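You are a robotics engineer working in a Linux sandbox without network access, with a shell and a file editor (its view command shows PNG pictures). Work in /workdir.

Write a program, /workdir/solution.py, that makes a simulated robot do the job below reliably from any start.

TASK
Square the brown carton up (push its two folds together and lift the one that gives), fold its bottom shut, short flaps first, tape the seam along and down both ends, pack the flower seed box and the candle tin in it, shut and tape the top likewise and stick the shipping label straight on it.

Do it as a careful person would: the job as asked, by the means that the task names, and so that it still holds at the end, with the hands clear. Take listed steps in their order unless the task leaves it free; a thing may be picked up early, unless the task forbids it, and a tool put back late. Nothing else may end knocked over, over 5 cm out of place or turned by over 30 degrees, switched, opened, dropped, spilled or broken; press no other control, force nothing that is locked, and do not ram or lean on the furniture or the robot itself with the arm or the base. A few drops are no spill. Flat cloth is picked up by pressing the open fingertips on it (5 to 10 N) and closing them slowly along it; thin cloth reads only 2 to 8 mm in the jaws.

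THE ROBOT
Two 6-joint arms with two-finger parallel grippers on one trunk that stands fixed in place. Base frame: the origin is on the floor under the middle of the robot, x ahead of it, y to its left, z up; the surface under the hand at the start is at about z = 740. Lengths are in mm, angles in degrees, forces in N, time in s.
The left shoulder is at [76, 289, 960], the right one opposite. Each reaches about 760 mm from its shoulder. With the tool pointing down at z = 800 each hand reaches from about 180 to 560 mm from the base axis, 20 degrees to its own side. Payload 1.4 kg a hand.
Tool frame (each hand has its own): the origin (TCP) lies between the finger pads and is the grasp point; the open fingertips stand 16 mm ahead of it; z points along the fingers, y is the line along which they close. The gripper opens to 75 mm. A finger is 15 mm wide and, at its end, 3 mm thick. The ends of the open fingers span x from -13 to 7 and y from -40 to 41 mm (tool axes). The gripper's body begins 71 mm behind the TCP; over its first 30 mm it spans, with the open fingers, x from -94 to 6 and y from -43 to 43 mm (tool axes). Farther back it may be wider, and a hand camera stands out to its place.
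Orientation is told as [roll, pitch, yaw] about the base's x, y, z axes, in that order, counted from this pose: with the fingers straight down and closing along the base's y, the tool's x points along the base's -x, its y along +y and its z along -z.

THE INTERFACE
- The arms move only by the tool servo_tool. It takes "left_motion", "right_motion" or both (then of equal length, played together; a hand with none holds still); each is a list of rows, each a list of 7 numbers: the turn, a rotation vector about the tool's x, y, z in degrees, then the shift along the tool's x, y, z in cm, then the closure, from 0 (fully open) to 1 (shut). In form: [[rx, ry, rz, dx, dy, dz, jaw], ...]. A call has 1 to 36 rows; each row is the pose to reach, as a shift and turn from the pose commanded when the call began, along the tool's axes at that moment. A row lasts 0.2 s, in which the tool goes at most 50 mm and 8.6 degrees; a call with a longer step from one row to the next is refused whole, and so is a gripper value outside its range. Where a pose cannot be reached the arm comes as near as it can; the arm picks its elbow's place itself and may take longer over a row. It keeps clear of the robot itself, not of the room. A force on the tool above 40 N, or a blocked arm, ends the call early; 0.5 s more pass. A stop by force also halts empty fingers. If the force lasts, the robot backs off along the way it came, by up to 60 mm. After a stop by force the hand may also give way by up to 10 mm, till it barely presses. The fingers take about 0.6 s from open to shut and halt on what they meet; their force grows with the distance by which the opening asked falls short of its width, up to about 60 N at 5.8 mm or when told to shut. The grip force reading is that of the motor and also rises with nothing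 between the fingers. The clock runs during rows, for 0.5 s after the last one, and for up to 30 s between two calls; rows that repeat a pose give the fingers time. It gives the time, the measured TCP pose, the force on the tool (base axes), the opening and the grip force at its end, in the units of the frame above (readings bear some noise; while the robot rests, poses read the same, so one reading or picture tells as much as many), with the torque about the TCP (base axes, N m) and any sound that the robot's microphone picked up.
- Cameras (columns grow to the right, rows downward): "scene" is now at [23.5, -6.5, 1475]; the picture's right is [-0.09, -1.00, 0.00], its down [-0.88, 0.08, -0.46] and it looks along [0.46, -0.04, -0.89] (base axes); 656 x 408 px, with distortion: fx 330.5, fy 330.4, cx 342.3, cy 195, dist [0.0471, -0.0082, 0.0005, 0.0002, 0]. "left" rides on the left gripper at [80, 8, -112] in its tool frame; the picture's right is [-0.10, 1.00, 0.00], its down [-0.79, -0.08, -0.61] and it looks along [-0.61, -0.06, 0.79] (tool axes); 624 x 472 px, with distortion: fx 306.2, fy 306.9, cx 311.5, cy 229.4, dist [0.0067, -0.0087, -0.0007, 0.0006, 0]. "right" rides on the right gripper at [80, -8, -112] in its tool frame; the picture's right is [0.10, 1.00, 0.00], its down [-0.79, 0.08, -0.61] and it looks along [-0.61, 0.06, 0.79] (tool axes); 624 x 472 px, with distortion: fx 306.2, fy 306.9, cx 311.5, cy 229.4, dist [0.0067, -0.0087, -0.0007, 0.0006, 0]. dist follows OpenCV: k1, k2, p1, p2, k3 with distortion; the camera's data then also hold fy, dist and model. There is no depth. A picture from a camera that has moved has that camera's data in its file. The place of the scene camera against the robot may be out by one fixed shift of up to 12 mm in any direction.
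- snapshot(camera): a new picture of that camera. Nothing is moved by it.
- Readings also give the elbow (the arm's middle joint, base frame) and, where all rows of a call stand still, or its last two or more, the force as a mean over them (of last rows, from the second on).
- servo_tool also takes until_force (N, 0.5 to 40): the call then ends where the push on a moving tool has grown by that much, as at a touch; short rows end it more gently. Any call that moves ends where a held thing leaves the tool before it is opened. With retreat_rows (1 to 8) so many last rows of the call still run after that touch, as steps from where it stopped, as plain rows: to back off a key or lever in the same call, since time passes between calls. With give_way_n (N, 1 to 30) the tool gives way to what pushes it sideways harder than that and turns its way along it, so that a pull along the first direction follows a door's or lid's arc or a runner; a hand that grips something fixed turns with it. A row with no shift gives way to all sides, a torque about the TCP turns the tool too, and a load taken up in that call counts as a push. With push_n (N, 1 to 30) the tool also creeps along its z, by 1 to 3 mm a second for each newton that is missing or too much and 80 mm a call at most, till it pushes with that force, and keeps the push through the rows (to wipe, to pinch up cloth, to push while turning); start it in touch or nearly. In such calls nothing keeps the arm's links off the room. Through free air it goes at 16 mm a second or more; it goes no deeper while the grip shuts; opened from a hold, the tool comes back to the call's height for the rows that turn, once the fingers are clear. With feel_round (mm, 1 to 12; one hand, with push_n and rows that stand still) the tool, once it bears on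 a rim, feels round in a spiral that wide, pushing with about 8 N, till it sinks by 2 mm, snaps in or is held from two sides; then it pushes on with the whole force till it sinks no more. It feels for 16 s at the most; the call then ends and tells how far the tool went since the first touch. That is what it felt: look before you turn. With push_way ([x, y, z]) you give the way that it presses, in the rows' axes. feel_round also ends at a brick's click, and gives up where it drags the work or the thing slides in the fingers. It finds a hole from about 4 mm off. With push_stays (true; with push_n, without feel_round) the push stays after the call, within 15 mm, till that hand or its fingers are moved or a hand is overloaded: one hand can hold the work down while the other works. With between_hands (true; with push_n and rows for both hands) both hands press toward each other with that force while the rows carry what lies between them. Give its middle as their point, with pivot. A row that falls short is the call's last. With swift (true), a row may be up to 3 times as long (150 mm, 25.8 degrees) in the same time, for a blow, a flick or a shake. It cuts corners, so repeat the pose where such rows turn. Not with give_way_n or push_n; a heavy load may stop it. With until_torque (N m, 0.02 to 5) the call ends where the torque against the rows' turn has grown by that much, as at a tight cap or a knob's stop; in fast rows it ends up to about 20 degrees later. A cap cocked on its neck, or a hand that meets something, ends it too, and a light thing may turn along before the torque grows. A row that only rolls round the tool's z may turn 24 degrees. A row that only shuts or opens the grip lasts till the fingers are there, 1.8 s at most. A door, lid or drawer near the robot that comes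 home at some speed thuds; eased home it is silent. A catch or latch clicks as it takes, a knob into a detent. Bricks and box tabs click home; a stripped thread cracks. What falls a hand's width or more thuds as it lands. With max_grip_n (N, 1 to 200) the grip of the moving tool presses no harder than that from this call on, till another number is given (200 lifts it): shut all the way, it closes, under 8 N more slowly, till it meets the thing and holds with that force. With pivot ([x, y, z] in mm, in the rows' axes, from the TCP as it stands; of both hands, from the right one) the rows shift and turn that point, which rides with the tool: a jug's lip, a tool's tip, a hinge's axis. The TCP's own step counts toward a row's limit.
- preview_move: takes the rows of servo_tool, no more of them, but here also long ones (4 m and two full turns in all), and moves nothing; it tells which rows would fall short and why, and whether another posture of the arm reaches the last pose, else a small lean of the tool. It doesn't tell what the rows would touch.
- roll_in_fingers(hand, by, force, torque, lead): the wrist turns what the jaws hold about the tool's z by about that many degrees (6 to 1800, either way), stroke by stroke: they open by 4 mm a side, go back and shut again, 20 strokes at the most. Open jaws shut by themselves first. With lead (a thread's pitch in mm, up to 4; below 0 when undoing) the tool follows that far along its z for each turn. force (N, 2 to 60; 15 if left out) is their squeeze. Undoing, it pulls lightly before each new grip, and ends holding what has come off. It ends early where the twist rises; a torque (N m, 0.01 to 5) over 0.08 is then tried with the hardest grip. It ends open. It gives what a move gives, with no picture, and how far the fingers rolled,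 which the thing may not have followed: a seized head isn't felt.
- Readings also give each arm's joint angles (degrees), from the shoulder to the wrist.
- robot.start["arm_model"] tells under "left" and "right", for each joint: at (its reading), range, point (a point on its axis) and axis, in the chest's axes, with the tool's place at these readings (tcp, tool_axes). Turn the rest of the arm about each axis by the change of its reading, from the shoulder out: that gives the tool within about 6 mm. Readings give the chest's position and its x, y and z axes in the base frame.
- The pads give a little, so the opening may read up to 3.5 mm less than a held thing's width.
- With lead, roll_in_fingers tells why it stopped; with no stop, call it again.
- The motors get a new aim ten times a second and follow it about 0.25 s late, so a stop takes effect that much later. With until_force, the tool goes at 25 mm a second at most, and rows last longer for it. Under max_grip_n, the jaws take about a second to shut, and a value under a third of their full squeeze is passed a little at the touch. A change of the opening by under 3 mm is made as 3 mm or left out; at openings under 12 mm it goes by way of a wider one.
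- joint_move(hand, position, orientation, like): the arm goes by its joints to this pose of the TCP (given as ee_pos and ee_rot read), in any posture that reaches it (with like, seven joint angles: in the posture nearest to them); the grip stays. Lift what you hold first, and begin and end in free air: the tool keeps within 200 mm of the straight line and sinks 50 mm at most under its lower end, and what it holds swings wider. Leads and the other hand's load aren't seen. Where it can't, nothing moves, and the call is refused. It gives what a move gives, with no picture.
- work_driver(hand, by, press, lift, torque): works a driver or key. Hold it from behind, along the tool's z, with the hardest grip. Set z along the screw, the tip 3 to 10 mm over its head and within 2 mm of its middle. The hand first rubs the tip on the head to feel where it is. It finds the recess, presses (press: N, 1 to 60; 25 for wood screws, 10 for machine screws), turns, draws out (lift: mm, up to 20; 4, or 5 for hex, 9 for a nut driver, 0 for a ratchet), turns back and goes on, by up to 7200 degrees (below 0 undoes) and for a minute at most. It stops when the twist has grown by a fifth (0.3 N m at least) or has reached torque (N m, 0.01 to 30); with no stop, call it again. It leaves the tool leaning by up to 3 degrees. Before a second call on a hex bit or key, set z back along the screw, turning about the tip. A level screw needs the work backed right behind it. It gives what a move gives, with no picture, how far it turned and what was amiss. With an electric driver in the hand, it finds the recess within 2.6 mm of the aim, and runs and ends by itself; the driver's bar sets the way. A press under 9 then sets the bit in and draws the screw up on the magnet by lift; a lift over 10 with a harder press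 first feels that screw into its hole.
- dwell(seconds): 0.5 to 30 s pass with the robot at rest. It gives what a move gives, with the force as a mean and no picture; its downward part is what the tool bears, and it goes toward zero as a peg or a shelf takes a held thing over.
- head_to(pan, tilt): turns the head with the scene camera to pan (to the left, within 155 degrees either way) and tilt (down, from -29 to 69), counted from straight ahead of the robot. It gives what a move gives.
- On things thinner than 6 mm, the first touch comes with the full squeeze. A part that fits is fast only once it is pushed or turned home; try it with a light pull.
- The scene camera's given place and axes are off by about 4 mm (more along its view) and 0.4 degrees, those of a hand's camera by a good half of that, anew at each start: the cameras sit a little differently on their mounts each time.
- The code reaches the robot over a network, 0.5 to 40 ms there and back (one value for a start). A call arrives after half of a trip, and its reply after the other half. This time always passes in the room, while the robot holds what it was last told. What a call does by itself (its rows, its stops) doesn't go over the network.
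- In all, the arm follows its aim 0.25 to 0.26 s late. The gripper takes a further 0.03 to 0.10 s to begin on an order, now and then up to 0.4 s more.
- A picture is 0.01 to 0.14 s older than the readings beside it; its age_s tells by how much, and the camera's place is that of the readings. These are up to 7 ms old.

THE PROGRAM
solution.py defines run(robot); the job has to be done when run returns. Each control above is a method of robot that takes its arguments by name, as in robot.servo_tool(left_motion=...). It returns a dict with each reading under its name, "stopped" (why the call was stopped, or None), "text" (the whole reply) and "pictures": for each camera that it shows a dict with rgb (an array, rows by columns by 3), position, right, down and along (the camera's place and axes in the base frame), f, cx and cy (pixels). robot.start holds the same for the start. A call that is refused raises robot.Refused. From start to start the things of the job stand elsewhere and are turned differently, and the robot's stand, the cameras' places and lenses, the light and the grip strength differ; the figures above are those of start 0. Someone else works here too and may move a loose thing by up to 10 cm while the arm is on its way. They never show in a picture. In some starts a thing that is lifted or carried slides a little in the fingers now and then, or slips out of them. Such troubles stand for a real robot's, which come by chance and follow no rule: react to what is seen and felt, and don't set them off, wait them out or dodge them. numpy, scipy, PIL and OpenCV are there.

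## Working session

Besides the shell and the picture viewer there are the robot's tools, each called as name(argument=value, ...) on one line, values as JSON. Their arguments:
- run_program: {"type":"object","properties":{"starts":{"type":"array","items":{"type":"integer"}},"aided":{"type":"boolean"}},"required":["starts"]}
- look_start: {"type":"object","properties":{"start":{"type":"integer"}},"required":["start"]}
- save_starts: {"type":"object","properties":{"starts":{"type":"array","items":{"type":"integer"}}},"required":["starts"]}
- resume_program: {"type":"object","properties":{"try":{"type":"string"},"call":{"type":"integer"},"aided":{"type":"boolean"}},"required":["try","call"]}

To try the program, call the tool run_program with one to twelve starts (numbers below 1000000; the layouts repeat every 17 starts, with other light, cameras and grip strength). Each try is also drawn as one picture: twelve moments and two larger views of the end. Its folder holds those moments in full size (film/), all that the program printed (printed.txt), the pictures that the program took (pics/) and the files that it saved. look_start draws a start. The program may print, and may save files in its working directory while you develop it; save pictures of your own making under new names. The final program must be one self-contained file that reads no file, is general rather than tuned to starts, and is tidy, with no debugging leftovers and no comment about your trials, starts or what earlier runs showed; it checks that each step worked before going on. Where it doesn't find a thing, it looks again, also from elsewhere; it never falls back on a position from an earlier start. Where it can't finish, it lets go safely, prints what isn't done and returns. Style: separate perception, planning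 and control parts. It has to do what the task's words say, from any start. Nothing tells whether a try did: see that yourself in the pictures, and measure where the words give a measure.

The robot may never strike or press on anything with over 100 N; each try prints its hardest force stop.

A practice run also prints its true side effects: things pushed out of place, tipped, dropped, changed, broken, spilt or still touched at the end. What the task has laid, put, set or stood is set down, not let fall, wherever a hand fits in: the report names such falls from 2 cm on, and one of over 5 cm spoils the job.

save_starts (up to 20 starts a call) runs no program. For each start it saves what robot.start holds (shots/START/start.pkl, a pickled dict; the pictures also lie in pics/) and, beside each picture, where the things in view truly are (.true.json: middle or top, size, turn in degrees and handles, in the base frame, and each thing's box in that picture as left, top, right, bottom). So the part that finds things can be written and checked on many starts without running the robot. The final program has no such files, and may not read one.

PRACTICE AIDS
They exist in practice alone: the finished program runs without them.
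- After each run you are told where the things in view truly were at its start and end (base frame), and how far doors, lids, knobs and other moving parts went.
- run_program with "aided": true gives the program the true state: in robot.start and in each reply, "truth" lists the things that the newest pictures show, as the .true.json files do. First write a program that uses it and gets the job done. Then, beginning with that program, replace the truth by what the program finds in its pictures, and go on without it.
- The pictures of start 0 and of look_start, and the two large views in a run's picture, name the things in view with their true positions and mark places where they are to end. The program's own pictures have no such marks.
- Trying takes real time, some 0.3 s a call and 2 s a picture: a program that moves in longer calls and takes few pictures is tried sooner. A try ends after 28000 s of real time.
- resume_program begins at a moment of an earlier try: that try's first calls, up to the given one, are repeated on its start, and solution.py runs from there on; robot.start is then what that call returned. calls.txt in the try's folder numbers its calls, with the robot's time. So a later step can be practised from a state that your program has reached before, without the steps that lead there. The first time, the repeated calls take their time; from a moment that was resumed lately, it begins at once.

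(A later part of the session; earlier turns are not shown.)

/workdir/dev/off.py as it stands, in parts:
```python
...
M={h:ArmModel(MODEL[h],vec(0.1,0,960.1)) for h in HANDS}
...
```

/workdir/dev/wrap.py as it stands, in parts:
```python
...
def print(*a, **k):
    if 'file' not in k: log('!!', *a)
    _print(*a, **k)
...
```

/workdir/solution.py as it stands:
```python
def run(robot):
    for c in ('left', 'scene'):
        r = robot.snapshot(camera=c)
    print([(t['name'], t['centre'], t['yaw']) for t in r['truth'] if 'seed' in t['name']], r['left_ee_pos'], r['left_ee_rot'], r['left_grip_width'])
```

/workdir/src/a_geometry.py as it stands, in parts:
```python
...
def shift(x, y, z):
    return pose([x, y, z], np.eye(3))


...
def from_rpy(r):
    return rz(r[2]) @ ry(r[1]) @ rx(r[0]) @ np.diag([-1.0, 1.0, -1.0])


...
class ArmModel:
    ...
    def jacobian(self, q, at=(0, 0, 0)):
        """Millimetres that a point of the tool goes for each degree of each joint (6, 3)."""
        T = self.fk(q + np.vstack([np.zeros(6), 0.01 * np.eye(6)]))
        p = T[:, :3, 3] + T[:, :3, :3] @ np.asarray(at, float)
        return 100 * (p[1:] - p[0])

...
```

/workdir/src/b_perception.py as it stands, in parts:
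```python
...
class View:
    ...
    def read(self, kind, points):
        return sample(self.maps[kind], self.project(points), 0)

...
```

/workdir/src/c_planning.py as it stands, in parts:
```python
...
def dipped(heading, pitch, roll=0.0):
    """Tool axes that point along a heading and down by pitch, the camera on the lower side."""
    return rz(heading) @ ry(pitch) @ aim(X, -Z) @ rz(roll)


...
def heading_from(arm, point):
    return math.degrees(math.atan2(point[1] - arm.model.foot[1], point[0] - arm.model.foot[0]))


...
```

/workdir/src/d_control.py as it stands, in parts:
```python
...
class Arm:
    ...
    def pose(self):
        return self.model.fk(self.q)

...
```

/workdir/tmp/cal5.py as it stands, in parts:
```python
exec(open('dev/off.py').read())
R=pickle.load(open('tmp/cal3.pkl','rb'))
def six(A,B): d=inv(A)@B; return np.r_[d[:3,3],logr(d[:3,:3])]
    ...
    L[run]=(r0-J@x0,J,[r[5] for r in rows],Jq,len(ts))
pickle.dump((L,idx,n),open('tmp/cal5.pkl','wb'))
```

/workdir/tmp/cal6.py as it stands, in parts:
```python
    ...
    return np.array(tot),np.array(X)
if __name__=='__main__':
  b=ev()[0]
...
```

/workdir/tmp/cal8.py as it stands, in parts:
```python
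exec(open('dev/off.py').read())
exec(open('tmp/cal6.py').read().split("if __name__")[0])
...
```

```bash
cd /workdir
cat > tmp/cal9.py <<'E'
exec(open('dev/off.py').read())
L,idx,n=pickle.load(open('tmp/cal5.pkl','rb')); R=pickle.load(open('tmp/cal3.pkl','rb'))
from scipy.linalg import block_diag
BASE_=dict(off=2.5,mt=[2,2,4]*2,mr=.25,len=2,ss=[8,8,10],sr=.4,K=.4,sq=.08,infl=.9,bs=[2.5,2.5,2.5]*2,scale=0.7,ref=(380,300,900,0),mscale=-1.6,mbs=(-2,0,-6))
def ev(nb=2,**k):
    p={**BASE_,**k}; s=np.zeros(n); mu=np.zeros(n); A=np.eye(n)
    for a in idx: s[idx[a]]=p.get(a,0)
    mu[idx['scale']]=p['mscale']; mu[idx['bs']]=np.tile(p['mbs'],2)
    for i,h in enumerate(HANDS):
        x,y,z,pt=p['ref']; q=M[h].ik(pose((x,y*SIDE[h],z),from_rpy((0,-pt,0))))
        A[idx['bs'].start+3*i:idx['bs'].start+3*i+3,6*i:6*i+6]=-M[h].jacobian(q).T
    tot=[];X=[]
    for (r,J,covs,Jq,_),run in zip(L.values(),L):
        N=block_diag(*[c*p['infl']**2+j.T@j*p['sq']**2 for c,j in zip(covs,Jq)]); N=block_diag(N,np.eye(len(r)-len(N)))
        keep=np.r_[np.repeat([row[0]<nb for row in R[run][2]],6),np.ones(len(r)-6*len(covs),bool)]
        r,J,N=(r+J@mu)[keep],(J@A)[keep],N[keep][:,keep]
        C=N+(J*s**2)@J.T; a=np.linalg.solve(C,r); tot.append(r@a+np.linalg.slogdet(C)[1]); X.append(mu-A@(s**2*(J.T@a)))
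    return np.array(tot),np.array(X)
def zerr(X):
    return np.array([[(M[h].fk(M[h].ik(T)+x[6*i:6*i+6])@shift(0,0,x[idx['len']][i]-3.5))[2,3]+x[idx['bs']][3*i+2]-T[2,3] for i,h in enumerate(HANDS) for T in [pose((400,-100,780),dipped(heading_from(type('a',(),dict(model=M[h])),(400,-100)),65))]] for x in X]).ravel()
if __name__=='__main__':
  b=ev()[0].sum()
  for k,vs in dict(ref=[(300,300,900,0),(450,300,900,0),(380,200,900,0),(380,300,800,0),(380,300,1000,0),(380,300,900,30),(330,200,950,0)],bs=(1.5,4),off=(1.5,[1,.7,.7,2,2,3]*2),mscale=(0,)).items():
    print(k,*[f'{v}: {ev(**{k:v})[0].sum()-b:.0f};' for v in vs])
  free=[40,40,6]*2
  for nb in (1,2):
    for k in (dict(),dict(scale=0),dict(scale=0,mscale=0,mbs=(0,0,0)),dict(scale=0,mscale=0,mbs=(0,0,0),off=[1,.7,.7,2,2,3]*2)):
      X=ev(nb,K=free,**k)[1]; print(nb,list(k),*[x[idx['K']][:3].round() for x in X],'z',zerr(X).round())
  X=np.zeros((6,n))
  for x,(c,_,_) in zip(X,R.values()): x[:12]=np.r_[c.x[:6],c.x[13:19]]; x[idx['len']]=c.x[[12,25]]
  print('old z',zerr(X).round())
E
python3 tmp/cal9.py | sed -E 's/ +/ /g; s/\. / /g; s/\.\]/]/g'
```

```text
ref (300, 300, 900, 0): -5; (450, 300, 900, 0): 9; (380, 200, 900, 0): 1; (380, 300, 800, 0): 6; (380, 300, 1000, 0): 0; (380, 300, 900, 30): 14; (330, 200, 950, 0): -2;
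bs 1.5: 2; 4: 15;
off 1.5: -14; [1, 0.7, 0.7, 2, 2, 3, 1, 0.7, 0.7, 2, 2, 3]: -62;
mscale 0: 42;Traceback (most recent call last):
  File "/workdir/tmp/cal9.py", line 28, in <module>
    X=ev(nb,K=free,**k)[1]; print(nb,list(k),*[x[idx['K']][:3].round() for x in X],'z',zerr(X).round())
                                                                                       ~~~~^^^
  File "/workdir/tmp/cal9.py", line 20, in zerr
    return np.array([[(M[h].fk(M[h].ik(T)+x[6*i:6*i+6])@shift(0,0,x[idx['len']][i]-3.5))[2,3]+x[idx['bs']][3*i+2]-T[2,3] for i,h in enumerate(HANDS) for T in [pose((400,-100,780),dipped(heading_from(type('a',(),dict(model=M[h])),(400,-100)),65))]] for x in X]).ravel()
                                                                                                                                                                                   ~~~~~~^^^^^^^^^^^^^^^^^^^^^^^^^^^^^^^^^^^^^^^^^^^^^^^^^^^^^^^^^^^
  File "/workdir/src/c_planning.py", line 172, in dipped
    return rz(heading) @ ry(pitch) @ aim(X, -Z) @ rz(roll)
                                     ~~~^^^^^^^
  File "/workdir/src/a_geometry.py", line 132, in aim
    x = unit(np.asarray(x_hint, float) - z * np.dot(x_hint, z))
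                                             ~~~~~~^^^^^^^^^^^
ValueError: shapes (3,) and (6,80) not aligned: 3 (dim 0) != 6 (dim 0)
```

```bash
cd /workdir; python3 - <<'E'
s=open('tmp/cal9.py').read()
a=s.index("if __name__")
s=s[:a].replace("BASE_=dict(off=2.5,","BASE_=dict(off=[.9,.7,.7,2,2,3]*2,").replace("ref=(380,300,900,0)","ref=(310,270,920,0)")+'''
if __name__=='__main__':
  b=ev()[0].sum()
  for k,vs in dict(ref=[(250,300,900,0),(380,300,900,0),(310,200,920,0)],bs=(1.5,),off=([.6,.5,.6,2,2,3]*2,),mbs=[(0,0,-6),(-2,0,-3)],mscale=(-1,-2.2),scale=(0,)).items():
    print(k,*[f'{v}: {ev(**{k:v})[0].sum()-b:.0f};' for v in vs])
  free=[40,40,6]*2
  for nb in (1,2):
    for k in (dict(),dict(scale=0),dict(scale=0,mscale=0,mbs=(0,0,0)),dict(scale=0,mscale=0,mbs=(0,0,-3))):
      E=ev(nb,K=free,**k)[1]; print(nb,list(k),*[x[idx['K']][:3].round() for x in E],'z',zerr(E).round())
  E=np.zeros((6,n))
  for x,(c,_,_) in zip(E,R.values()): x[:12]=np.r_[c.x[:6],c.x[13:19]]; x[idx['len']]=c.x[[12,25]]
  print('old z',zerr(E).round())
'''
open('tmp/cal9.py','w').write(s)
E
python3 tmp/cal9.py | sed -E 's/ +/ /g; s/\. / /g; s/\.\]/]/g'
```

```text
ref (250, 300, 900, 0): 2; (380, 300, 900, 0): 6; (310, 200, 920, 0): 7;
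bs 1.5: -7;
off [0.6, 0.5, 0.6, 2, 2, 3, 0.6, 0.5, 0.6, 2, 2, 3]: -2;
mbs (0, 0, -6): 3; (-2, 0, -3): 11;
mscale -1: 10; -2.2: -2;
scale 0: 28;
1 [] [ 0 0 -0] [-1 1 0] [-1 -1 -1] [-2 -1 -1] [-2 1 -0] [ 1 -0 0] z [ -8 -5 -5 -12 -10 -3 -5 -0 -8 -6 -6 -2]
1 ['scale'] [ 1 0 -0] [-0 1 0] [-1 -1 -1] [-1 -1 -1] [-1 1 -0] [ 1 -0 0] z [ -7 -4 -4 -11 -10 -3 -3 2 -6 -5 -7 -3]
1 ['scale', 'mscale', 'mbs'] [ 4 -0 -0] [4 0 0] [ 1 -1 -1] [ 3 -1 -1] [ 1 1 -0] [ 3 -0 0] z [-4 -2 -1 -8 -6 -0 -0 5 -4 -3 -4 0]
1 ['scale', 'mscale', 'mbs'] [ 4 0 -0] [4 1 0] [ 1 -0 -1] [ 3 -1 -1] [ 1 2 -0] [ 3 -0 0] z [-4 -1 -1 -8 -6 -0 0 5 -4 -2 -4 -0]
2 [] [ 1 -1 -0] [-1 1 0] [-2 -1 -1] [-2 -1 -1] [-0 0 -0] [-0 -1 0] z [ -8 -7 -5 -12 -10 -5 -6 -2 -8 -7 -6 -2]
2 ['scale'] [ 1 -1 -0] [-0 1 0] [-2 -1 -1] [-1 -1 -1] [-0 0 -0] [-0 -1 0] z [ -7 -6 -4 -11 -10 -5 -3 0 -7 -6 -8 -3]
2 ['scale', 'mscale', 'mbs'] [ 3 -1 -0] [4 0 0] [ 1 -1 -1] [ 2 -1 -1] [ 2 1 -0] [ 1 -0 0] z [-4 -4 -1 -8 -7 -2 -1 3 -4 -4 -5 -1]
2 ['scale', 'mscale', 'mbs'] [ 3 -0 -0] [4 1 0] [ 1 -1 -1] [ 2 -1 -1] [ 2 1 -0] [ 1 -0 0] z [-4 -4 -1 -8 -7 -2 -0 3 -4 -4 -5 -1]
old z [-3 -2 0 -6 -7 0 1 6 -2 -3 -4 0]
```

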